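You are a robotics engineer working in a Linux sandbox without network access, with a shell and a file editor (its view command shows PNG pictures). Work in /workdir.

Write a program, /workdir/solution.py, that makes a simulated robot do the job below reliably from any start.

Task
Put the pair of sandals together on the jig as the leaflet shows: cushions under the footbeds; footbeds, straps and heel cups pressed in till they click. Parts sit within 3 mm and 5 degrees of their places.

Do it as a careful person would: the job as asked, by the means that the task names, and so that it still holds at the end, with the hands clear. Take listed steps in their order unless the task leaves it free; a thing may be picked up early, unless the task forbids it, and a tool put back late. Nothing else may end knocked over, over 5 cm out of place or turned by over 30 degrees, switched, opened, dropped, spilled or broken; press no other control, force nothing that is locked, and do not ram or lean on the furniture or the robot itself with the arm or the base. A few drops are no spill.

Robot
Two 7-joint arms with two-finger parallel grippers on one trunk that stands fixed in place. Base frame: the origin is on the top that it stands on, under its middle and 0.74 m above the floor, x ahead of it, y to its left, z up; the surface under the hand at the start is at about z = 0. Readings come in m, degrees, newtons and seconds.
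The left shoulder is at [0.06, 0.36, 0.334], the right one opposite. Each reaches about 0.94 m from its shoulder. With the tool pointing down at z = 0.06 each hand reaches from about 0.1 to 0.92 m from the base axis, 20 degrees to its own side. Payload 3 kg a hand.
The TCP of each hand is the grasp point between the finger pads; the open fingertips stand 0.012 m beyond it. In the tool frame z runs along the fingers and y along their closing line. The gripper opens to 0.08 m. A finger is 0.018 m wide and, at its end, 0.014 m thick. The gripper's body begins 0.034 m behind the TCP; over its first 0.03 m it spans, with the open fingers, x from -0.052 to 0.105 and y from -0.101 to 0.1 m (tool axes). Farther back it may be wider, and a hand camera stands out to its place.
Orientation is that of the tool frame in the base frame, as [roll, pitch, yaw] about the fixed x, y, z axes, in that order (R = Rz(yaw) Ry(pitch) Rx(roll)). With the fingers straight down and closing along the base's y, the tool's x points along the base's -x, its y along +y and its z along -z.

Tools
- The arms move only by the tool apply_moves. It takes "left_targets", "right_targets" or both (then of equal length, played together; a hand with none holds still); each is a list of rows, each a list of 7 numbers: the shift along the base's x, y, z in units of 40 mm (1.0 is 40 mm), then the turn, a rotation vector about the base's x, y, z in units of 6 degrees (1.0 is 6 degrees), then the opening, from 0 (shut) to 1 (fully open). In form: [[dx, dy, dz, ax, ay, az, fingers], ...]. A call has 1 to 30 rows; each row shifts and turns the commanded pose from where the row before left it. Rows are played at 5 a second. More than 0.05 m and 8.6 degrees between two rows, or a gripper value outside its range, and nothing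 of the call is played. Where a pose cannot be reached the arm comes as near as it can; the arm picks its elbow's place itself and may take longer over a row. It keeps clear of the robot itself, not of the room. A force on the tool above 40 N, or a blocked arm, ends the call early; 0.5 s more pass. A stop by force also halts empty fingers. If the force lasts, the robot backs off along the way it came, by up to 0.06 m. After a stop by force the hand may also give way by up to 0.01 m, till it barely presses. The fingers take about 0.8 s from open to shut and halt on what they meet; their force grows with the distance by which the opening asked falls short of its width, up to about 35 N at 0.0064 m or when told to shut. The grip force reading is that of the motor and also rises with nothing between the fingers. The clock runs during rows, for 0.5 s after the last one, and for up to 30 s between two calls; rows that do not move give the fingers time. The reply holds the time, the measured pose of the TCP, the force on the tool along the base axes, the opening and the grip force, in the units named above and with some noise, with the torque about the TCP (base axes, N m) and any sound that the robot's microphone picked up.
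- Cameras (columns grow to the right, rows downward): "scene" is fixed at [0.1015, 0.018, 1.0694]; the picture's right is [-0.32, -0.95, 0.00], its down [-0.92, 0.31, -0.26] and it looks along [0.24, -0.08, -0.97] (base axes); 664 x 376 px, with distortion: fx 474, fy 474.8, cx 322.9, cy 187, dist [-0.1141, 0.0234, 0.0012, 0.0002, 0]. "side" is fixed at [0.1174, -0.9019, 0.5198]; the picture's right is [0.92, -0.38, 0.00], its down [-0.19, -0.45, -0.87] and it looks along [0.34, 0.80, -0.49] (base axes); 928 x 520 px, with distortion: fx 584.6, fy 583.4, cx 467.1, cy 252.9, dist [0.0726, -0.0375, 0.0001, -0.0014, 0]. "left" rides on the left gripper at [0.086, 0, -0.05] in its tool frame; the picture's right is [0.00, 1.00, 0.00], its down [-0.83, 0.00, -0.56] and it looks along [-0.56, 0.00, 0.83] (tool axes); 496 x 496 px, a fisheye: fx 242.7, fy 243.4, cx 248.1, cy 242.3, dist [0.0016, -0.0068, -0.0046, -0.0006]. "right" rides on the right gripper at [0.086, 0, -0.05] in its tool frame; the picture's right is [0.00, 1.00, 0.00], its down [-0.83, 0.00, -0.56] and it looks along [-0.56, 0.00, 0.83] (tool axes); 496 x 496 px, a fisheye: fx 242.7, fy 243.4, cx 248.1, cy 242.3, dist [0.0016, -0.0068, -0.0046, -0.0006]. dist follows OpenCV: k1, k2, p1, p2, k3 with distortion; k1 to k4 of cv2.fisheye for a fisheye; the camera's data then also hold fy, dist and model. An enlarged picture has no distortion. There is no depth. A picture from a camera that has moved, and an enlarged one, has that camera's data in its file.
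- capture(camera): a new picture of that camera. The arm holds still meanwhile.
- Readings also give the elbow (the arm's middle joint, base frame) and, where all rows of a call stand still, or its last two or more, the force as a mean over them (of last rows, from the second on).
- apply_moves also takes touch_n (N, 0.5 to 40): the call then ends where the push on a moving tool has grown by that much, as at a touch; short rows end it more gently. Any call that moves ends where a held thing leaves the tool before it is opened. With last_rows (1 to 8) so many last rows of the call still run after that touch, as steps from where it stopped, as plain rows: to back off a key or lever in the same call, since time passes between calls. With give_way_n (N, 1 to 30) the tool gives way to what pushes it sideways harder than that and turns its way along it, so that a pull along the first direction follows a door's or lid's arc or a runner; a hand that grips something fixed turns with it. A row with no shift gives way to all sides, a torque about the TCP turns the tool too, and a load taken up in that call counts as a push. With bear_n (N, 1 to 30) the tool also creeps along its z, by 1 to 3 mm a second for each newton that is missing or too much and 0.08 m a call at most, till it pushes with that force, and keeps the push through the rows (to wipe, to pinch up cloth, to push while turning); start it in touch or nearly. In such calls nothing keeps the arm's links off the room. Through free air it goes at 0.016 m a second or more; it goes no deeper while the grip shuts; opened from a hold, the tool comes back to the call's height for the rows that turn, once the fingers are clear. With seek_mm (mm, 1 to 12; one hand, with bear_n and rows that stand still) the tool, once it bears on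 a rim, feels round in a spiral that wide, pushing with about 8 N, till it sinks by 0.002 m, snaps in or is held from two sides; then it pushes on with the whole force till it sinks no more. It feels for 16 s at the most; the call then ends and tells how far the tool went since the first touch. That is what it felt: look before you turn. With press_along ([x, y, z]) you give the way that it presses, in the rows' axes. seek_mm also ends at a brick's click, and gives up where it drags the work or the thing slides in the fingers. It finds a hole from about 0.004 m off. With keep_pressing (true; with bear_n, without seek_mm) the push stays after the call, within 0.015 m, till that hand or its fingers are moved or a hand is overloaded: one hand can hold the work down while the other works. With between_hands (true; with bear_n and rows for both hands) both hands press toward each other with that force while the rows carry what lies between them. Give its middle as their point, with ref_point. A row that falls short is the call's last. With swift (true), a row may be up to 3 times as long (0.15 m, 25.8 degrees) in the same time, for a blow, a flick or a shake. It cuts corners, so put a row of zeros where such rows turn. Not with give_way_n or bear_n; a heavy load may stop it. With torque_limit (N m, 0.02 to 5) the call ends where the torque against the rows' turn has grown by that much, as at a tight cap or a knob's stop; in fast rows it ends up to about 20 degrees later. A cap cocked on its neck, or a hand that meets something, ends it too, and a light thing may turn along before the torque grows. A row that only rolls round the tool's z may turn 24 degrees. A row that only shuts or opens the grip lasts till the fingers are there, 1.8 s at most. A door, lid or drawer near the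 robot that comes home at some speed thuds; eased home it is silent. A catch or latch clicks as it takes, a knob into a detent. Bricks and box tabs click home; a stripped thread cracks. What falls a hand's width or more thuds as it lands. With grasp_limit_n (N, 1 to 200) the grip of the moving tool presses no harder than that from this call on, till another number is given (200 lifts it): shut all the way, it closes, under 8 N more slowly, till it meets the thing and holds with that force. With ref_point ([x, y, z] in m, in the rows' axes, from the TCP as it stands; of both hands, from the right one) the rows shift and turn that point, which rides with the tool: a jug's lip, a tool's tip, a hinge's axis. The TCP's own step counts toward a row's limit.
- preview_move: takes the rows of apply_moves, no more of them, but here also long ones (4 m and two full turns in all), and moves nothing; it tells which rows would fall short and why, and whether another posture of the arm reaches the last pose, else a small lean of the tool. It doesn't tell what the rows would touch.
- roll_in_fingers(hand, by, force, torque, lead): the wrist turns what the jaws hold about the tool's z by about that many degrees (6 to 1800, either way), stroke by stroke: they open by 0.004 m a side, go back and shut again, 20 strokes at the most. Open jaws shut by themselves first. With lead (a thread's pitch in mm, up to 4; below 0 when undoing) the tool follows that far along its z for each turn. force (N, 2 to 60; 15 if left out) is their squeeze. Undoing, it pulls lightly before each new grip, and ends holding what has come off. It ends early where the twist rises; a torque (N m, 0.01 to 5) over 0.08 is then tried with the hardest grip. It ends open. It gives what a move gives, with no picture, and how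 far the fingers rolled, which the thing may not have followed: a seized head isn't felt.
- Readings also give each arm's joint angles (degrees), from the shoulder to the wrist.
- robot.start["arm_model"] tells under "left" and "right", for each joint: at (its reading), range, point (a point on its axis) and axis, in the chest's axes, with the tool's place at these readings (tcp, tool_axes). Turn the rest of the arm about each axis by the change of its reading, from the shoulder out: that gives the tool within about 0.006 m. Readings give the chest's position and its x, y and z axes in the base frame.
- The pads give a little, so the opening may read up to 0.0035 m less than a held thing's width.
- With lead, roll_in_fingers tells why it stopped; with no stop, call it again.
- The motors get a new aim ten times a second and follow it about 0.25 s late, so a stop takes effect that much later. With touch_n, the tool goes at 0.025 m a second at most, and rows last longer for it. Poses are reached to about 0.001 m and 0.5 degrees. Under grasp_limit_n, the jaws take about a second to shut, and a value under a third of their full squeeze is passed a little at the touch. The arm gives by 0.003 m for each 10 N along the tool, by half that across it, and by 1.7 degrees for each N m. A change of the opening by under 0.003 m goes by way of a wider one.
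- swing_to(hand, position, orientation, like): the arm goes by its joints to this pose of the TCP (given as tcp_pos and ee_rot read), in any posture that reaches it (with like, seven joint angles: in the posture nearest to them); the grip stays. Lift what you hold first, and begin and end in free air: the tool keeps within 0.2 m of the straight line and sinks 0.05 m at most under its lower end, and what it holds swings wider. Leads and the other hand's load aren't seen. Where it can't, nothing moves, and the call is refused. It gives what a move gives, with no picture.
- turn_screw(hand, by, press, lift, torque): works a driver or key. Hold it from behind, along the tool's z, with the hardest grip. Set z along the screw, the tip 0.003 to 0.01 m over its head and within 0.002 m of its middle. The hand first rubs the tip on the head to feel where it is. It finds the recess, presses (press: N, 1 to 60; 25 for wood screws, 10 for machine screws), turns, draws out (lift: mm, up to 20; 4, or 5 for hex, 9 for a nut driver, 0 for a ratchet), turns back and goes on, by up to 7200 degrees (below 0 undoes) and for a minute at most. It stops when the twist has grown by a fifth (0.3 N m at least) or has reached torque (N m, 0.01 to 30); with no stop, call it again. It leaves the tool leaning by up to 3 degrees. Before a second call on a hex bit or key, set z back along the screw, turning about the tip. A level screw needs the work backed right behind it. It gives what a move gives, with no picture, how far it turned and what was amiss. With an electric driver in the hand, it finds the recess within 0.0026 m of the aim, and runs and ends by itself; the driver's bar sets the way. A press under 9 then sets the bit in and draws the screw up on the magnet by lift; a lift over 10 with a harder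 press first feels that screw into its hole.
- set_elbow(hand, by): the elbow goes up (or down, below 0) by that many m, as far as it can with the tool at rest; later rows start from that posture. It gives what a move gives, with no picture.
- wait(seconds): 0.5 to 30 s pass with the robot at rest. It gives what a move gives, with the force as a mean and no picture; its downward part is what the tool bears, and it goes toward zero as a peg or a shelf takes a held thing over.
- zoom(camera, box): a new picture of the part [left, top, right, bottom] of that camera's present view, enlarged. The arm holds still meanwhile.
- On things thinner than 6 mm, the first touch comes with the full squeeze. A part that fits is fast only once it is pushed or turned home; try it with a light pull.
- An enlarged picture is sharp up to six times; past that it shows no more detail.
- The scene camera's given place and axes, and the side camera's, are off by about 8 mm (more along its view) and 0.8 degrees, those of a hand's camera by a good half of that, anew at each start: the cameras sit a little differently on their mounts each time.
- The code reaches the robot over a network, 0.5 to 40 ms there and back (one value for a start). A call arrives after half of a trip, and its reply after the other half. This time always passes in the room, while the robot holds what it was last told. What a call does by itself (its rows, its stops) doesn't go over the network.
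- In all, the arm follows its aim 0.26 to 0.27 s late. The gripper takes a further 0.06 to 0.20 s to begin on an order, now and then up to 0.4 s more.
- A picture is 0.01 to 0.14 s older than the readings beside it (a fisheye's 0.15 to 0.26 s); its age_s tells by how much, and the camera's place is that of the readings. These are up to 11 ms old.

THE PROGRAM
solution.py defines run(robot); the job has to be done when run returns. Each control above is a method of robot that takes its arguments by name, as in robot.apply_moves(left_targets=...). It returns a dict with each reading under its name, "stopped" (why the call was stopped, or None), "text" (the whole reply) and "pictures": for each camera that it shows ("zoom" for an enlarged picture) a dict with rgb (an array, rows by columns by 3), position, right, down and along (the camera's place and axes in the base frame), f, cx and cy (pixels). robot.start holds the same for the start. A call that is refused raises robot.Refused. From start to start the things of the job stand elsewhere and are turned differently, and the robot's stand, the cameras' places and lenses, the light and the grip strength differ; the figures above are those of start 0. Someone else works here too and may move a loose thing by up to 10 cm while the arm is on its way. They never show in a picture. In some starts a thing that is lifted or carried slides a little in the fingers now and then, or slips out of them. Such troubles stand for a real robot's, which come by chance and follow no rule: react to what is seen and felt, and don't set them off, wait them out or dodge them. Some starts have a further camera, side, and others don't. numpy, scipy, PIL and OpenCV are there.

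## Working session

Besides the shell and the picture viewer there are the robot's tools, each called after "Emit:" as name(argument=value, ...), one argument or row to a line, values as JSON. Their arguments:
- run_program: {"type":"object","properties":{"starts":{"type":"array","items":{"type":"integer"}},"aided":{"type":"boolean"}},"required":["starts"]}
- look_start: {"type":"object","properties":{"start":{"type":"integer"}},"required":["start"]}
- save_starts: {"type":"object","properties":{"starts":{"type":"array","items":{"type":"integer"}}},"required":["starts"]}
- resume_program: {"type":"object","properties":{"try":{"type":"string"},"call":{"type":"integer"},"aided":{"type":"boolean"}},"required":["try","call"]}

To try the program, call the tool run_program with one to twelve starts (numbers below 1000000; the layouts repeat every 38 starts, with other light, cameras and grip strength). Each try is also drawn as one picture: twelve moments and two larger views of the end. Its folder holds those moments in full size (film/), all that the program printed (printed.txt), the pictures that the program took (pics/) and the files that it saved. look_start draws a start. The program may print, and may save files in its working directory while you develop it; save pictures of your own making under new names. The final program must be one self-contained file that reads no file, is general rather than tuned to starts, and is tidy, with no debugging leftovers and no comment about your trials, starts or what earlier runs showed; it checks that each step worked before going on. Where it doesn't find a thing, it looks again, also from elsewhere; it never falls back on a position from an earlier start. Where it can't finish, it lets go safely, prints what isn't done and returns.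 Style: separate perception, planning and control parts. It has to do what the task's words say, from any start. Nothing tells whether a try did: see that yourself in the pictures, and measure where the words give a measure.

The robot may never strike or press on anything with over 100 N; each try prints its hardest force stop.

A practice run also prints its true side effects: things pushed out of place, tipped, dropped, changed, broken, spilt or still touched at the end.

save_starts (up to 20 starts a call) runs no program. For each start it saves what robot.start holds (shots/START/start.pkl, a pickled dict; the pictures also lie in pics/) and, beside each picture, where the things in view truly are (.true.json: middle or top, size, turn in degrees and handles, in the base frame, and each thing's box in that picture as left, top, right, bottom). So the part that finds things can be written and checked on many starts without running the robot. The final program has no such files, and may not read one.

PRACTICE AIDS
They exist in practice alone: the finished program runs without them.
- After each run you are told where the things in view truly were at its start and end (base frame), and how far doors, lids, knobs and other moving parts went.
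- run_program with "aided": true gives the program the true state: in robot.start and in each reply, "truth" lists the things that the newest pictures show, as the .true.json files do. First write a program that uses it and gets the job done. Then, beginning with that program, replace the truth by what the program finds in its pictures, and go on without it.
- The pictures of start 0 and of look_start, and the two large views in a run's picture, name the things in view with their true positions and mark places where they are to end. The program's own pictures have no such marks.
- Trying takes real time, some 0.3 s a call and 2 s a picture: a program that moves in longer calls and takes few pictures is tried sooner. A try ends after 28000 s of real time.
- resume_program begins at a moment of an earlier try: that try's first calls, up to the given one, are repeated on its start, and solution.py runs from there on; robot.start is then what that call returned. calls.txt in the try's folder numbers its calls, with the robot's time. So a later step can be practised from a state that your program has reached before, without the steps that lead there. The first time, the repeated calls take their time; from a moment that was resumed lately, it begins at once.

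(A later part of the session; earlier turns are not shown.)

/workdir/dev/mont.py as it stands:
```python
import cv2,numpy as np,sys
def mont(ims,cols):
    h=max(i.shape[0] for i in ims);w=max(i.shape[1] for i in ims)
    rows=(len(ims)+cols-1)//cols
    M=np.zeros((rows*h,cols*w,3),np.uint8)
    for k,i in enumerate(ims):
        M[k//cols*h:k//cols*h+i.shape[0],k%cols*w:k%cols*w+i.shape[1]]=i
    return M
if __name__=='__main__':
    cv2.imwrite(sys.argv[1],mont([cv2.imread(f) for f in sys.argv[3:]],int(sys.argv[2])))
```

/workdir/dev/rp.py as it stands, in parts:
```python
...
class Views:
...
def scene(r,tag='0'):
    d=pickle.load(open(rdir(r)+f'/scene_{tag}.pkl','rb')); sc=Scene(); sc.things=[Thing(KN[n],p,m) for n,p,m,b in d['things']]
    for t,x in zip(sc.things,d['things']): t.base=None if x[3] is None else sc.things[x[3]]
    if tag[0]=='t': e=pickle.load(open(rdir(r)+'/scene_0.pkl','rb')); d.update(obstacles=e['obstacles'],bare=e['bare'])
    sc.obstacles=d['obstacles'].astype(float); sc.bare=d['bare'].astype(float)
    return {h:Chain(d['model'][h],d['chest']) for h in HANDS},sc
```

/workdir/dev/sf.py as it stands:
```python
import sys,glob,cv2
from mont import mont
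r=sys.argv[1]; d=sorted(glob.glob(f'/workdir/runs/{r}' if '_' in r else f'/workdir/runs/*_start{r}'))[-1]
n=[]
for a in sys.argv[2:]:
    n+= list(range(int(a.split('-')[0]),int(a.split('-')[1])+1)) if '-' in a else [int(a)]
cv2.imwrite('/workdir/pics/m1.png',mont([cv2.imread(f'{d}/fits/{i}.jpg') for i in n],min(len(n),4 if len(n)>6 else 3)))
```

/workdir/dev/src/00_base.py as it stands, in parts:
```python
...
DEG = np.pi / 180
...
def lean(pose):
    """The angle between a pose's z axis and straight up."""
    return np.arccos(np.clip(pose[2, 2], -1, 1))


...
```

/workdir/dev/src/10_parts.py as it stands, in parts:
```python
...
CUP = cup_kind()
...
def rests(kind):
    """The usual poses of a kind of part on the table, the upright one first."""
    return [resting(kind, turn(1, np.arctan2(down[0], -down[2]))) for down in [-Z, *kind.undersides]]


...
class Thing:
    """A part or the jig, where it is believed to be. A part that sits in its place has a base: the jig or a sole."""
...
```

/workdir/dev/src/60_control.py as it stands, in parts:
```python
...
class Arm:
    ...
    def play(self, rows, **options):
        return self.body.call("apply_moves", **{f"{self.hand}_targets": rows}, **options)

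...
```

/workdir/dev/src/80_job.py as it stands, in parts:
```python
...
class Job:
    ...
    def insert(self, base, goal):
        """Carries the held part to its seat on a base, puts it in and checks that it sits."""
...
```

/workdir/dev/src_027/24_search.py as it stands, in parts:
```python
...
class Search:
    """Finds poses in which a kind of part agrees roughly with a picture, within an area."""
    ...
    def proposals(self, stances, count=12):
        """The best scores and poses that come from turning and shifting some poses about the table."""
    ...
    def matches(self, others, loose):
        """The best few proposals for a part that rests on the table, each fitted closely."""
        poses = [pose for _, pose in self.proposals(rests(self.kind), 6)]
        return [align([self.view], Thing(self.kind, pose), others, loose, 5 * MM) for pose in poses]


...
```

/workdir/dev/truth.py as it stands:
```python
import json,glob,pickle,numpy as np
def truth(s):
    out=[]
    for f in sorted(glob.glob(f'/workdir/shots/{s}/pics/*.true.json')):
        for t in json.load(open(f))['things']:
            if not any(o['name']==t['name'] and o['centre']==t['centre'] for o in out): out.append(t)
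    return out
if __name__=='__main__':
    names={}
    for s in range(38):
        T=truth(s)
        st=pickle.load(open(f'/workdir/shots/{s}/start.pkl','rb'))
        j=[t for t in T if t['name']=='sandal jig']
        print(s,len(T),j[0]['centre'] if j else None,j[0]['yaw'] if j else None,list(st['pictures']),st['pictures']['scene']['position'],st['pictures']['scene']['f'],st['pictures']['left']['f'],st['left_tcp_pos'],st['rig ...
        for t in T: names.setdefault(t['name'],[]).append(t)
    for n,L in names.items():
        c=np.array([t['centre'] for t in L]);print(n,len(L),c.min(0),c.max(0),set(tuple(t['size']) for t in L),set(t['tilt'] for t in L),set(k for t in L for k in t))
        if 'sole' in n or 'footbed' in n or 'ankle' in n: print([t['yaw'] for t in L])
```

View /workdir/pics/m1.png

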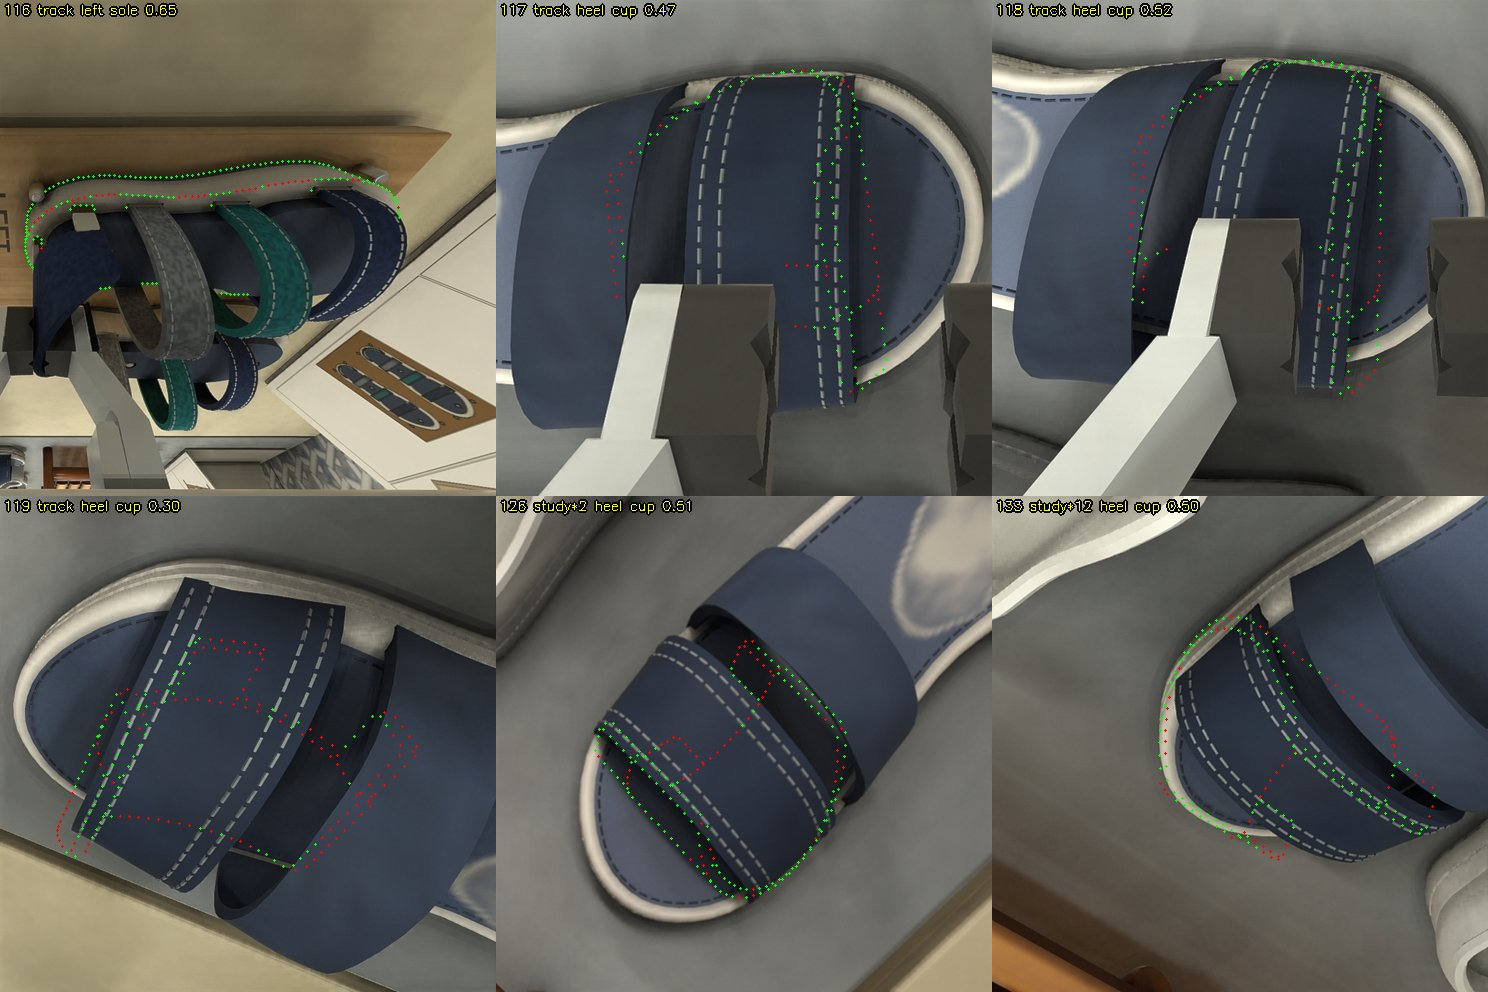

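View /workdir/runs/031_start27/film.png

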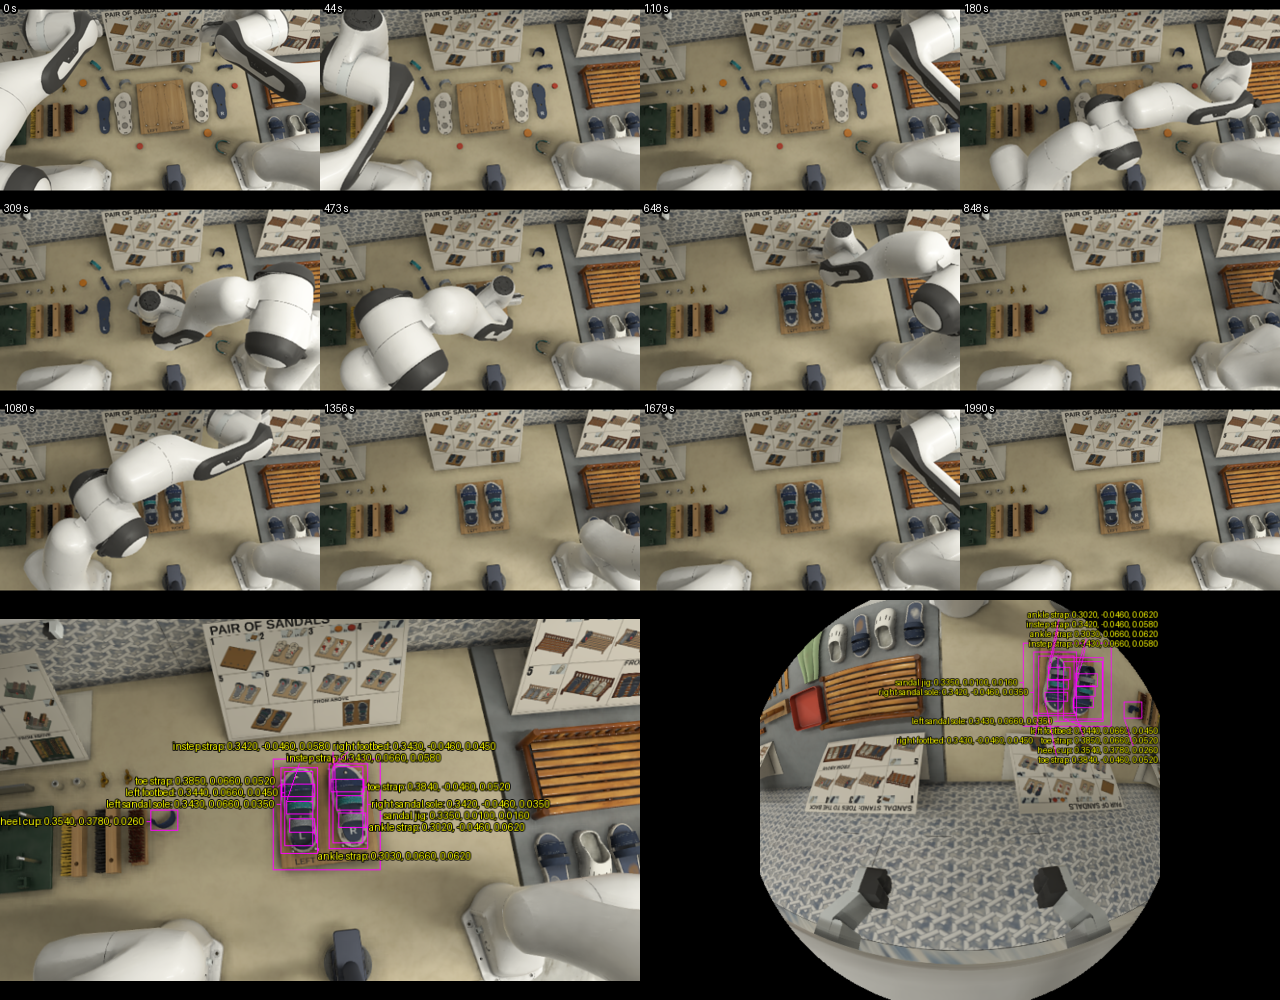

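```bash
cd /workdir/dev; cat data.py load.py; cat > /tmp/a.py <<'E'
import sys; sys.path.insert(0,'/workdir/dev')
from rp import *
V=Views('031_start27')
for i,d in enumerate(V.D[:110]):
    if 100<d['time']<172: print(i+1,d['hand'],round(d['time'],1),d['tool'][:3,3].round(2),d['distortion'] is not None, d['focal'].round(0))
E
python /tmp/a.py; sed -n 564,572p ../runs/031_start27/dev.txt | cut -c1-200
```

```text
from load import *
from truth import truth
import pickle
KN={k.name:k for k in [JIG]+[s[0] for s in STEPS]}
def tkind(n): return KN.get(n.replace('sandal ',''))
def tpose(t):
    k=tkind(t['name']); R=turn(2,(t['yaw']+(90 if k is JIG else 0))*DEG)
    p=frame(np.array(t['centre'])-R@k.shape.middle,R)
    if abs(p[2,3])<.0012: p[2,3]=0
    return p
def dataset(s):
    L=pickle.load(open(f'/workdir/runs/018_start{s}/log.pkl','rb')); eyes={h:Eye() for h in HANDS}; V=[]
    for l in L:
        v=View(l['pic'],eyes[l['hand']],l['tool'],.08); v.tag=l['tag']; v.hand=l['hand']; v.q=l['q']; V.append(v)
    return V,eyes,[(tkind(t['name']),tpose(t)) for t in truth(s)]
SETS=(5,11,16,25,27,36)
def overlay(v,things,others=(),up=1,text=''):
    im=cv2.resize(v.rgb[...,::-1],None,fx=up,fy=up,interpolation=cv2.INTER_CUBIC)
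    for t in things:
        tr=trace_edges(v,t,[o for o in others if o is not t],max(.5*MM,1.3*v.pixel_size(t.middle)))
        met=(tr.strengths*np.exp(-.5*(tr.distances/max(.8*MM,1.3*v.pixel_size(t.middle)))**2)).max(1,initial=0)
        for u,m in zip(v.project(tr.points),met):
            x,y=np.round((u+.5)*up-.5).astype(int); im[y:y+1,x:x+1]=(0,255,0) if m>.35 else (0,0,255); 
            if up>1 or v.distortion is None: cv2.circle(im,(x,y),1,(0,255,0) if m>.35 else (0,0,255),-1)
    if text: cv2.putText(im,text,(3,14),0,.45,(0,0,0),3);cv2.putText(im,text,(3,14),0,.45,(0,255,255),1)
    return im
def err(a,b):
    s,r=difference(b,a); return np.r_[s/MM,r/DEG].round(2)
def calibrated(s):
    V,eyes,T=dataset(s); cal=pickle.load(open('/workdir/dev/cal18.pkl','rb'))
    for h in HANDS: eyes[h].correction=cal.get((s,h),np.eye(4))
    jig=Thing(*T[0])
    if s==36: align([v for v in V if v.hand=='right' and v.tag.startswith('tile') and v.shows(jig.sparse_skin).mean()>.3],jig,[],play(.3,.3,.3,0,0,.5),.014,mount_play=play(6,6,6,.7,.7,.7))
    for h in HANDS:
        fs=[v for v in V if v.hand==h and v.tag.startswith('fish') and v.tag.endswith(' 0')]
        if fs: eyes[h].cast=colour_cast(fs)
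    return V,eyes,[Thing(*t) for t in T]
import glob,sys,types
def load(upto='99'):
    m=types.ModuleType('sol'); sys.modules['sol']=m
    for f in sorted(glob.glob('/workdir/dev/src/*.py')):
        if f.split('/')[-1][:2]<=upto: exec(compile(open(f).read(),f,'exec'),m.__dict__)
    return m
S=load()
globals().update({k:v for k,v in S.__dict__.items() if not k.startswith('__')})
import numpy as np
np.set_printoptions(precision=3,suppress=True,linewidth=200)
26 right 101.6 [0.4  0.07 0.24] False [192. 192.]
27 right 110.5 [ 0.42 -0.34  0.42] True [243. 243.]
28 right 110.5 [ 0.42 -0.34  0.42] False [1049. 1049.]
29 right 110.5 [ 0.42 -0.34  0.42] False [782. 782.]
30 right 110.5 [ 0.42 -0.34  0.42] False [785. 785.]
31 right 110.5 [ 0.42 -0.34  0.42] False [1850. 1850.]
32 right 110.5 [ 0.42 -0.34  0.42] False [1725. 1725.]
33 right 110.5 [ 0.42 -0.34  0.42] False [1162. 1162.]
34 right 110.5 [ 0.42 -0.34  0.42] False [1718. 1718.]
35 right 110.5 [ 0.42 -0.34  0.42] False [1772. 1772.]
36 right 110.5 [ 0.42 -0.34  0.42] False [1162. 1162.]
37 right 110.5 [ 0.42 -0.34  0.42] False [1678. 1678.]
38 right 110.5 [ 0.42 -0.34  0.42] False [1850. 1850.]
39 right 110.5 [ 0.42 -0.34  0.42] False [1224. 1224.]
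40 right 110.5 [ 0.42 -0.34  0.42] False [1416. 1416.]
41 right 124.0 [ 0.42 -0.14  0.42] True [243. 243.]
42 right 124.0 [ 0.42 -0.14  0.42] False [871. 871.]
43 right 124.0 [ 0.42 -0.14  0.42] False [918. 918.]
44 right 124.0 [ 0.42 -0.14  0.42] False [838. 838.]
45 right 124.0 [ 0.42 -0.14  0.42] False [938. 938.]
46 right 124.0 [ 0.42 -0.14  0.42] False [1850. 1850.]
47 right 124.0 [ 0.42 -0.14  0.42] False [1375. 1375.]
48 right 124.0 [ 0.42 -0.14  0.42] False [1339. 1339.]
49 right 124.0 [ 0.42 -0.14  0.42] False [1850. 1850.]
50 right 124.0 [ 0.42 -0.14  0.42] False [1463. 1463.]
51 right 124.0 [ 0.42 -0.14  0.42] False [1363. 1363.]
52 right 124.0 [ 0.42 -0.14  0.42] False [1687. 1687.]
53 right 124.0 [ 0.42 -0.14  0.42] False [1624. 1624.]
54 right 137.3 [0.42 0.06 0.42] True [243. 243.]
55 right 137.3 [0.42 0.06 0.42] False [846. 846.]
56 right 137.3 [0.42 0.06 0.42] False [938. 938.]
57 right 137.3 [0.42 0.06 0.42] False [932. 932.]
58 right 137.3 [0.42 0.06 0.42] False [839. 839.]
59 right 137.3 [0.42 0.06 0.42] False [1850. 1850.]
60 left 149.4 [0.42 0.14 0.42] True [243. 243.]
61 left 149.4 [0.42 0.14 0.42] False [862. 862.]
62 left 149.4 [0.42 0.14 0.42] False [910. 910.]
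63 left 149.4 [0.42 0.14 0.42] False [1563. 1563.]
64 left 149.4 [0.42 0.14 0.42] False [1480. 1480.]
65 left 149.4 [0.42 0.14 0.42] False [1843. 1843.]
66 left 149.4 [0.42 0.14 0.42] False [1534. 1534.]
67 left 149.4 [0.42 0.14 0.42] False [1596. 1596.]
68 left 149.4 [0.42 0.14 0.42] False [1687. 1687.]
69 left 159.8 [0.42 0.34 0.42] True [243. 243.]
70 left 159.8 [0.42 0.34 0.42] False [1850. 1850.]
71 left 159.8 [0.42 0.34 0.42] False [1850. 1850.]
72 left 159.8 [0.42 0.34 0.42] False [1850. 1850.]
73 left 171.0 [ 0.23 -0.4   0.21] True [243. 243.]
74 left 171.0 [ 0.23 -0.4   0.21] False [881. 881.]
  981.6 survey 
 1011.4     swing   [0.4199, -0.3359, 0.4225] F [-0.1, -0.1, 0.4] op 0.0799   [ 10. -34.   4. 138. -18.  80. -74.]
 1015.4     swing   [0.4201, -0.1355, 0.4227] F [0.2, -0.3, 0.5] op 0.0799   [ 17. -18.  20. 122. -10.  86. -53.]
 1018.6     swing   [0.4197, 0.0642, 0.4227] F [-0.1, 0.9, -0.2] op 0.0799   [ 51.  10.   3.  91. -12.  96. -35.]
 1022.9     swing   [0.4383, -0.3603, 0.6277] F [0.3, 0.0, 0.2] op 0.0799   [  0. -25.  -0. 100.  -0. 105.   0.]
 1023.8     apply 1x [0. 0. 0.] f80  [0.4389, 0.3601, 0.6273] F [0.9, 0.5, -0.4] op 0.08   
 1025.8     swing   [0.4197, 0.1356, 0.423] F [0.0, 0.4, 0.1] op 0.08   [ 35. -17.   4. 122. -15.  87. -50.]
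 1028.8     swing   [0.4199, 0.3365, 0.4228] F [0.1, -0.4, 1.1] op 0.08   [ 12. -34.   2. 138. -19.  81. -73.]
 1029.8 search_near [ 0.12 -0.4   0.  ] ['heel cup']
```

```bash
cd /workdir/dev; cat > /tmp/a.py <<'E'
import sys; sys.path.insert(0,'/workdir/dev')
from rp import *
V=Views('031_start27'); ch,sc=scene('031_start27')
v=V[69]
P=Search(v,CUP,np.array([.36,.4,0]),(.8,.28)).proposals(rests(CUP))
for s,p in P: print(round(s,2),Thing(CUP,p).middle,round(lean(p)/DEG))
ims=[cv2.resize(v.rgb[...,::-1],None,fx=1,fy=1)]
for n in (70,71,72):
    z=V[n]; ims.append(z.rgb[...,::-1])
    for m in Search(z,CUP,np.array([.354,.378,.026])).matches(sc.things,play(5,5,.5,0,0,8)): print(n,np.round(m[1:],2),Thing(CUP,m.pose).middle)
cv2.imwrite('/workdir/pics/m1.png',mont(ims,2))
E
python /tmp/a.py
```

```text
0.61 [0.274 0.29  0.026] 0
0.55 [0.274 0.29  0.026] 0
0.55 [0.274 0.286 0.015] 90
0.55 [0.382 0.282 0.015] 90
0.51 [0.278 0.29  0.026] 0
0.49 [0.27  0.282 0.015] 90
0.49 [0.386 0.286 0.015] 90
0.49 [0.458 0.266 0.026] 0
0.49 [0.39  0.294 0.026] 0
0.48 [0.382 0.282 0.015] 90
0.48 [0.394 0.29  0.026] 0
0.48 [0.278 0.29  0.026] 0
```

View /workdir/pics/m1.png

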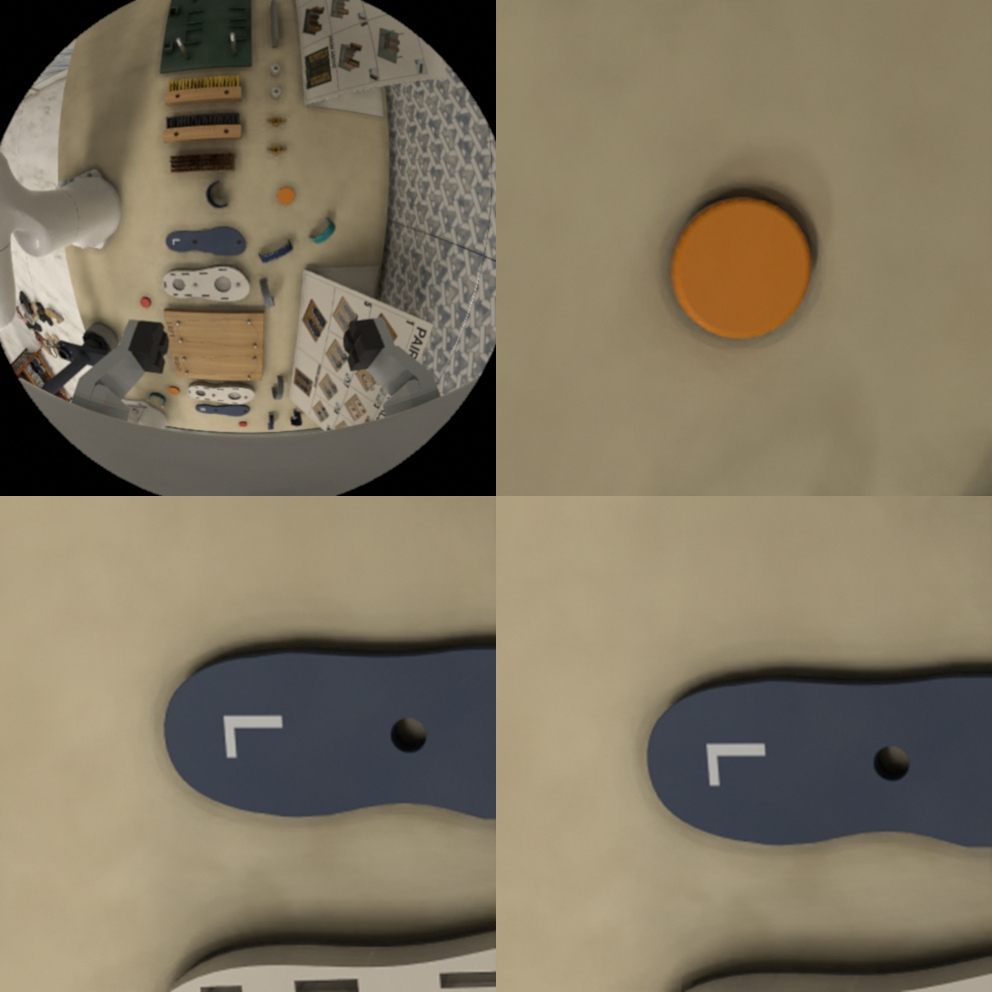

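```bash
cd /workdir/runs; python - <<'E'
import re,glob,collections,numpy as np
M=collections.defaultdict(list); S=[]
T=collections.defaultdict(list)
for f in sorted(glob.glob('0[23][0-9]_start*/dev.txt')):
    if f<'026': continue
    for l in open(f):
        m=re.search(r'found (.*) \[.*\] ([\d.]+) lean',l)
        if m: M[m[1]].append(float(m[2]))
        m=re.search(r'#\d+ (study|track|measure_load|sits)\S* (.*) e([\d.]+) c([\d.]+) s([\d.]+).*TRUE-err \[(.*?)\]',l)
        if m:
            e=np.linalg.norm([float(x) for x in m[6].split()])
            if m[1]=='study' and e<15: S.append((float(m[3]),float(m[4]),m[2],round(e,1),f[:11]))
            if e<3: T[m[1],m[2].replace('left ','').replace('right ','')].append(float(m[3]))
for k,v in M.items(): print(k,sorted(v)[:6])
print(sorted(S)[:14])
for k,v in sorted(T.items()): print(k,len(v),sorted(v)[:5],np.median(v))
E
```

```text
jig [1.15, 1.15, 1.17, 1.23, 1.27, 1.28]
ball cushion [1.17, 1.18, 1.18, 1.18, 1.19, 1.2]
right sole [1.19, 1.28, 1.3, 1.3, 1.31, 1.34]
right footbed [1.28, 1.29, 1.29, 1.3, 1.3, 1.31]
toe strap [1.13, 1.14, 1.14, 1.16, 1.2, 1.22]
instep strap [1.18, 1.19, 1.21, 1.21, 1.22, 1.23]
heel cushion [1.18, 1.18, 1.19, 1.19, 1.19, 1.2]
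ankle strap [1.06, 1.11, 1.11, 1.11, 1.12, 1.12]
heel cup [0.94, 1.11, 1.15, 1.15, 1.16, 1.19]
left sole [1.23, 1.24, 1.24, 1.26, 1.27, 1.28]
left footbed [1.27, 1.29, 1.29, 1.29, 1.29, 1.3]
[(0.7, 0.84, 'ball cushion', np.float64(1.4), '027_start5/'), (0.71, 0.94, 'left sole', np.float64(1.0), '027_start5/'), (0.72, 0.88, 'toe strap', np.float64(1.0), '027_start9/'), (0.72, 0.98, 'heel cushion', np.float64(1.3), '031_start21'), (0.73, 0.85, 'toe strap', np.float64(0.5), '027_start5/'), (0.74, 0.84, 'ankle strap', np.float64(0.4), '027_start9/'), (0.76, 0.86, 'toe strap', np.float64(0.7), '027_start19'), (0.76, 0.96, 'heel cup', np.float64(1.1), '027_start5/'), (0.76, 0.96, 'heel cushion', np.float64(0.8), '027_start9/'), (0.77, 0.77, 'toe strap', np.float64(0.6), '027_start29'), (0.77, 0.85, 'left sole', np.float64(0.2), '027_start30'), (0.77, 0.89, 'heel cushion', np.float64(0.9), '027_start5/'), (0.77, 0.98, 'heel cushion', np.float64(0.7), '031_start8/'), (0.78, 0.91, 'left sole', np.float64(0.5), '027_start30')]
('measure_load', 'ankle strap') 65 [0.74, 0.77, 0.77, 0.77, 0.77] 0.84
('measure_load', 'ball cushion') 130 [0.85, 0.86, 0.87, 0.87, 0.88] 0.93
('measure_load', 'footbed') 98 [0.8, 0.85, 0.85, 0.87, 0.87] 0.91
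('measure_load', 'heel cup') 34 [0.64, 0.67, 0.67, 0.67, 0.68] 0.815
('measure_load', 'heel cushion') 156 [0.74, 0.75, 0.75, 0.77, 0.78] 0.93
('measure_load', 'instep strap') 124 [0.7, 0.76, 0.77, 0.77, 0.78] 0.87
('measure_load', 'sole') 148 [0.73, 0.74, 0.74, 0.75, 0.75] 0.84
('measure_load', 'toe strap') 115 [0.66, 0.68, 0.68, 0.69, 0.72] 0.8
('sits', 'ball cushion') 28 [0.73, 0.82, 0.83, 0.84, 0.85] 0.895
('sits', 'heel cushion') 28 [0.71, 0.76, 0.8, 0.8, 0.82] 0.855
('sits', 'sole') 32 [0.78, 0.81, 0.83, 0.83, 0.84] 0.87
('study', 'ankle strap') 1 [0.74] 0.74
('study', 'ball cushion') 6 [0.7, 0.79, 0.8, 0.8, 0.81] 0.8
('study', 'footbed') 6 [0.82, 0.83, 0.84, 0.85, 0.86] 0.845
('study', 'heel cup') 3 [0.76, 0.79, 0.84] 0.79
('study', 'heel cushion') 13 [0.72, 0.76, 0.77, 0.77, 0.8] 0.81
('study', 'instep strap') 17 [0.8, 0.82, 0.84, 0.86, 0.86] 0.89
('study', 'sole') 13 [0.71, 0.77, 0.78, 0.79, 0.8] 0.8
('study', 'toe strap') 8 [0.72, 0.73, 0.76, 0.77, 0.79] 0.78
('track', 'ankle strap') 50 [0.74, 0.75, 0.76, 0.76, 0.76] 0.79
('track', 'ball cushion') 105 [0.83, 0.83, 0.84, 0.84, 0.84] 0.89
('track', 'footbed') 80 [0.78, 0.8, 0.81, 0.83, 0.84] 0.9
('track', 'heel cup') 25 [0.64, 0.66, 0.72, 0.76, 0.77] 0.82
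('track', 'heel cushion') 139 [0.64, 0.69, 0.7, 0.72, 0.73] 0.88
('track', 'instep strap') 114 [0.52, 0.73, 0.73, 0.77, 0.79] 0.86
('track', 'jig') 92 [0.26, 0.27, 0.28, 0.38, 0.39] 0.68
('track', 'sole') 550 [0.0, 0.0, 0.0, 0.0, 0.0] 0.86
('track', 'toe strap') 104 [0.7, 0.71, 0.71, 0.72, 0.72] 0.8
```

```bash
cd /workdir/runs/031_start8; cat printed.txt; grep -n "found\|step\|pick\|SETBACK\|survey\|study\|search_near" dev.txt | cut -c1-200 | tail -50
```

```text
heel cushion: the heel cushion isn't between the fingers as it should be
heel cushion: there is no way to a pose
heel cushion: there is no way to a pose
heel cushion: the heel cushion isn't between the fingers as it should be
heel cushion: there is no way to a pose
heel cushion: the heel cushion isn't between the fingers as it should be
Giving up: no heel cushion was found that a hand can take
Not put in: heel cushion of the right sandal, ball cushion of the right sandal, left footbed of the left sandal, right footbed of the right sandal, toe strap of the left sandal, toe strap of the right sandal, instep strap of the left sandal, instep strap of the right sandal, ankle strap of the left sandal, ankle strap of the right sandal, heel cup of the left sandal, heel cup of the right sandal
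46:  151.8    found toe strap [ 0.61 -0.32  0.02] 1.14 lean 0
47:  151.8    found instep strap [ 0.42 -0.33  0.03] 1.33 lean 0
48:  151.8    found right sole [ 0.33 -0.17  0.01] 1.39 lean 0
49:  151.8    found instep strap [ 0.5  -0.12  0.03] 1.33 lean 0
50:  151.8    found heel cup [ 0.51 -0.24  0.03] 1.27 lean 0
51:  151.8    found ankle strap [0.51 0.13 0.03] 1.14 lean 0
52:  151.8    found ankle strap [ 0.51 -0.03  0.03] 1.17 lean 0
53:  151.8    found left sole [0.35 0.19 0.01] 1.39 lean 0
54:  151.8    found left footbed [0.33 0.28 0.  ] 1.31 lean 0
55:  151.8    found heel cushion [0.65 0.28 0.  ] 1.21 lean 0
56:  151.8    found toe strap [0.54 0.28 0.02] 1.24 lean 0
57:  151.8    found heel cup [0.46 0.35 0.03] 1.26 lean 0
58:  151.8    found ball cushion [0.36 0.36 0.  ] 1.29 lean 0
59:  151.8 step ======== left sole -1 real 254 cpu 55
60:  151.8 pick right left sole at [0.35 0.19 0.01] lean 0 hold [-22.   1.  12.] w61 tilt 0 cost 1.1 lift 0.051
85:  186.7 step ======== right sole 1 real 286 cpu 57
86:  186.7 pick left right sole at [ 0.33 -0.17  0.01] lean 0 hold [-22.  -1.  12.] w61 tilt 0 cost 1.1 lift 0.051
113:  220.2 step ======== heel cushion -1 real 322 cpu 60
114:  220.2 pick left heel cushion at [0.65 0.28 0.  ] lean 0 hold [0. 0. 6.] w28 tilt 34 cost 16.6 lift 0.140
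126:  247.0 SETBACK in pick : the heel cushion isn't between the fingers as it should be [-17.  18.  24. 128.  54.  28. -97.]
127:  247.0 search_near [0.65 0.28 0.  ] ['heel cushion']
131:  253.4 study heel cushion [0.62 0.27 0.01] 1.68
136:  264.2   #21 study*3 heel cushion e0.81 c0.98 s1.00 d [   0.8   -0.9    3.3    0.9   -9.7 -117.4] TRUE-err [ 0.5 -0.4  1.4] yaw -0.0 tilt 8.2/0 
137:  264.2 pick left heel cushion at [0.62 0.26 0.01] lean 8 hold [0. 0. 6.] w28 tilt 27 cost 19.4 lift 0.140
139:  282.0 SETBACK in pick : there is no way to a pose [  7.   4.   1. 145.  55.  18.  92.]
140:  282.0 pick left heel cushion at [0.62 0.26 0.01] lean 8 hold [0. 0. 6.] w28 tilt 27 cost 25.4 lift 0.140
142:  297.7 SETBACK in pick : there is no way to a pose [  6.  -3.   0. 145.  42.  23. 104.]
143:  297.7 pick left heel cushion at [ 0.16 -0.29  0.  ] lean 0 hold [0. 0. 6.] w28 tilt 31 cost 15.8 lift 0.050
160:  326.4 SETBACK in pick : the heel cushion isn't between the fingers as it should be [ 33.  52.  45. 112. -10.  20. -71.]
161:  326.4 search_near [ 0.16 -0.29  0.  ] ['heel cushion']
165:  333.6 study heel cushion [ 0.15 -0.31  0.01] 1.66
171:  353.9 SETBACK in study : there is no way to a pose [  35.   22.   43.  132.  -48.   10. -152.]
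172:  353.9 search_near [ 0.16 -0.29  0.  ] ['heel cushion']
175:  359.9 study heel cushion [ 0.15 -0.3   0.01] 1.54
183:  379.0   #24 study*21 heel cushion e0.77 c0.98 s1.00 d [  2.2   0.    0.4  14.1 -14.1  89.2] TRUE-err [ 0.2 -0.4 -0.5] yaw 0.0 tilt 0.0/0 
184:  379.0 pick left heel cushion at [0.62 0.26 0.01] lean 8 hold [0. 0. 6.] w28 tilt 27 cost 31.4 lift 0.140
186:  411.6 SETBACK in pick : there is no way to a pose [  24.   49.   64.  100.  -49.   64. -165.]
187:  411.6 pick left heel cushion at [0.62 0.26 0.01] lean 8 hold [0. 0. 6.] w28 tilt 34 cost 37.2 lift 0.140
201:  461.7 SETBACK in pick : the heel cushion isn't between the fingers as it should be [-64.  41.  67. 132. -10.  21. -55.]
202:  461.7 search_near [0.62 0.26 0.  ] ['heel cushion']
205:  465.7 study heel cushion [0.61 0.26 0.01] 1.53
210:  477.6   #27 study*18 heel cushion e0.81 c0.98 s1.00 d [ -0.9   0.1   9.1  -9.4  -0.5 104.6] TRUE-err [ 0.1 -0.2  1.3] yaw 0.0 tilt 8.2/0 
211:  477.6 pick left toe strap at [0.54 0.28 0.02] lean 0 hold [ 0.  0. 24.] w71 tilt 23 cost 5.3 lift 0.140
231:  536.8 pick left heel cushion at [0.61 0.26 0.01] lean 8 hold [0. 0. 6.] w28 tilt 31 cost 15.4 lift 0.140
247:  588.3     REFUSED swing_to [0.2765286723521631, 0.19098292667645395, 0.0694730580272867] [  48.   -1.   -9.  170. -148.   24. -190.] the robot refused a call (it found no way there; nothing move
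256:  602.1 pick right heel cushion at [0.28 0.19 0.01] lean 0 hold [0. 0. 6.] w28 tilt 0 cost 1.1 lift 0.050
285:  637.6 step ======== ball cushion -1 real 874 cpu 275
286:  637.6 pick right ball cushion at [0.36 0.36 0.  ] lean 0 hold [0. 0. 6.] w36 tilt 0 cost 1.8 lift 0.050
316:  670.4 step ======== heel cushion 1 real 900 cpu 278
317:  670.4 SETBACK in step : no heel cushion was found that a hand can take [  48.   20.    5.  130.   -2.   31. -126.]
```

```bash
cd /workdir/runs/031_start8; sed -n '114,126p;143,160p;187,201p' dev.txt | cut -c1-220; cd ../../dev; python sf.py 031_start8 19-24
```

```text
  220.2 pick left heel cushion at [0.65 0.28 0.  ] lean 0 hold [0. 0. 6.] w28 tilt 34 cost 16.6 lift 0.140
  231.9     swing   [0.5346, 0.2536, 0.123] F [-0.9, 0.2, 0.1] op 0.0755   [ -5.  11.  20. 146.  38.  11. -91.]
  233.2     swing   [0.6349, 0.2694, 0.1624] F [-0.3, 0.4, 0.4] op 0.0755   [-16.  18.  22. 127.  54.  29. -97.]
  234.7     apply 1x [0. 0. 0.] f74  [0.6348, 0.2695, 0.1623] F [-0.9, 0.3, 0.2] op 0.0735   
  235.7   #19 track heel cushion e0.86 c0.97 s1.00 d [-0.1  0.2  0.2  0.   0.   0. ] TRUE-err [ 0.6  0.2 -0.3] yaw 0.0 tilt 0.0/0 
  238.6     apply 11x [   0.2    0.1 -120.1] f74  [0.6351, 0.268, 0.0424] F [0.1, -0.4, -0.3] op 0.0735   
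  239.6   #20 track heel cushion e0.91 c0.90 s1.00 d [-0.3 -0.   0.2  0.   0.   0. ] TRUE-err [ 0.3  0.2 -0. ] yaw 0.0 tilt 0.0/0 
  241.2     apply 5x [ -0.4   1.5 -20.2] f74 {'touch_n': 6} [0.636, 0.2713, 0.0225] F [-0.4, -0.4, 0.4] op 0.0735   
  241.9     apply 1x [-1.3 -1.8 -0. ] f74  [0.6342, 0.27, 0.0223] F [0.5, -0.1, -0.3] op 0.0735   
  243.5     apply 1x [0. 0. 0.] f0  [0.6352, 0.2709, 0.0239] F [-0.9, 0.9, 3.2] op 0.0   
  245.2     apply 1x [0. 0. 0.] f74  [0.6349, 0.2709, 0.0239] F [-0.3, -0.4, 0.2] op 0.0732   
  247.0     apply 6x [  0.    0.  138.4] f74  [0.6329, 0.268, 0.1603] F [-1.0, -0.6, -0.2] op 0.0732   
  247.0 SETBACK in pick : the heel cushion isn't between the fingers as it should be [-17.  18.  24. 128.  54.  28. -97.]
  297.7 pick left heel cushion at [ 0.16 -0.29  0.  ] lean 0 hold [0. 0. 6.] w28 tilt 31 cost 15.8 lift 0.050
  309.1     swing   [0.6451, 0.101, 0.3824] F [-0.8, -0.2, -0.8] op 0.0801   [ 15.   1.   9. 123.  29.  23.  60.]
  312.9     swing   [0.1644, -0.2816, 0.0675] F [-0.4, 0.6, -0.6] op 0.0801   [ 32.  52.  46. 112. -10.  20. -72.]
  314.0     apply 1x [0. 0. 0.] f45  [0.1642, -0.2816, 0.0673] F [-0.5, -0.3, -0.2] op 0.0449   
  315.0   #22 track heel cushion e0.90 c0.94 s1.00 d [-1.4 -1.1  0.   0.   0.   0. ] TRUE-err [ 0.3 -0.6 -0.5] yaw 0.0 tilt 0.0/0 
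  315.9     apply 1x [-1.7 -1.6 -0.1] f45  [0.1623, -0.2831, 0.0671] F [0.4, 0.0, -0.2] op 0.0449   
  317.1     apply 3x [  0.2  -0.1 -29.8] f45  [0.162, -0.2834, 0.0376] F [0.4, 0.8, 0.1] op 0.0449   
  318.1   #23 track heel cushion e0.90 c0.75 s1.00 d [0.2 0.1 0.4 0.  0.  0. ] TRUE-err [ 0.5 -0.5 -0.1] yaw 0.0 tilt 0.0/0 
  319.5     apply 4x [  0.6   0.2 -19.8] f45 {'touch_n': 6} [0.1638, -0.2844, 0.0178] F [0.3, -0.1, 0.1] op 0.0449   
  320.2     apply 1x [-1.1  1.4 -0. ] f45  [0.163, -0.2823, 0.0178] F [0.6, 0.6, 0.6] op 0.0449   
  320.9     apply 1x [-0.3 -0.7 -0. ] f45  [0.162, -0.283, 0.0178] F [0.1, 0.1, 0.6] op 0.0449   
  321.7     apply 1x [ 0.7 -0.  -0. ] f45  [0.162, -0.283, 0.0177] F [0.0, 0.3, -0.2] op 0.0449   
  322.4     apply 1x [ 0.7 -0.   0.1] f45  [0.1639, -0.2831, 0.0175] F [-0.2, -0.2, -0.4] op 0.0449   
  323.2     apply 1x [-1.2  0.1  0.3] f45  [0.1626, -0.2827, 0.0182] F [-0.8, -0.2, 0.3] op 0.0449   
  324.3     apply 1x [0. 0. 0.] f0  [0.1624, -0.2825, 0.018] F [0.5, -0.1, -0.2] op 0.0   
  325.4     apply 1x [0. 0. 0.] f45  [0.1624, -0.2825, 0.018] F [-0.2, -0.3, 1.0] op 0.0448   
  326.4     apply 2x [ 0.   0.  49.1] f45  [0.1625, -0.2829, 0.0666] F [-0.7, 0.7, 0.9] op 0.0448   
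  326.4 SETBACK in pick : the heel cushion isn't between the fingers as it should be [ 33.  52.  45. 112. -10.  20. -71.]
  411.6 pick left heel cushion at [0.62 0.26 0.01] lean 8 hold [0. 0. 6.] w28 tilt 34 cost 37.2 lift 0.140
  445.6     swing   [0.5436, 0.2766, 0.2229] F [0.7, 0.3, 0.3] op 0.0799   [-92.  38.  92. 147. -11.  25. -52.]
  447.1     swing   [0.6228, 0.2629, 0.1628] F [1.3, -0.3, 0.3] op 0.0799   [-64.  41.  67. 132. -10.  21. -55.]
  448.0     apply 1x [0. 0. 0.] f49  [0.6228, 0.263, 0.1627] F [0.0, -0.3, 0.2] op 0.049   
  449.0   #25 track heel cushion e0.73 c0.94 s1.00 d [-0.2  0.8 -0.7  0.   0.   0. ] TRUE-err [0.3 0.4 0.7] yaw -0.0 tilt 8.2/0 
  450.5     apply 1x [0. 0. 0.] f53  [0.6228, 0.263, 0.1627] F [-0.6, -0.2, -0.4] op 0.0528   
  453.2     apply 11x [  -0.4    0.6 -120.7] f53  [0.6222, 0.2638, 0.0417] F [-0.6, 0.1, 0.0] op 0.0528   
  454.2   #26 track heel cushion e0.69 c0.70 s1.00 d [ 0.4 -1.3  0.1  0.   0.   0. ] TRUE-err [ 0.7 -0.9  0.9] yaw -0.0 tilt 8.2/0 
  455.6     apply 4x [  0.6  -1.5 -19.9] f53 {'touch_n': 6} [0.6239, 0.2627, 0.0217] F [-1.0, -0.1, -0.3] op 0.0528   
  456.3     apply 1x [-1.1 -0.3  0.4] f53  [0.6221, 0.2623, 0.0216] F [0.8, -0.1, 0.1] op 0.0528   
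  457.1     apply 1x [0.7 0.1 0.5] f53  [0.623, 0.2629, 0.0223] F [-0.2, 0.3, 0.3] op 0.0528   
  458.2     apply 1x [0. 0. 0.] f0  [0.6235, 0.2637, 0.0234] F [0.8, 2.4, 3.3] op 0.0   
  460.0     apply 1x [0. 0. 0.] f53  [0.6233, 0.2638, 0.0234] F [1.0, -0.4, -0.2] op 0.0534   
  461.7     apply 6x [  0.    0.  139.3] f53  [0.6225, 0.2615, 0.1618] F [0.3, 0.2, 0.7] op 0.0534   
  461.7 SETBACK in pick : the heel cushion isn't between the fingers as it should be [-64.  41.  67. 132. -10.  21. -55.]
```

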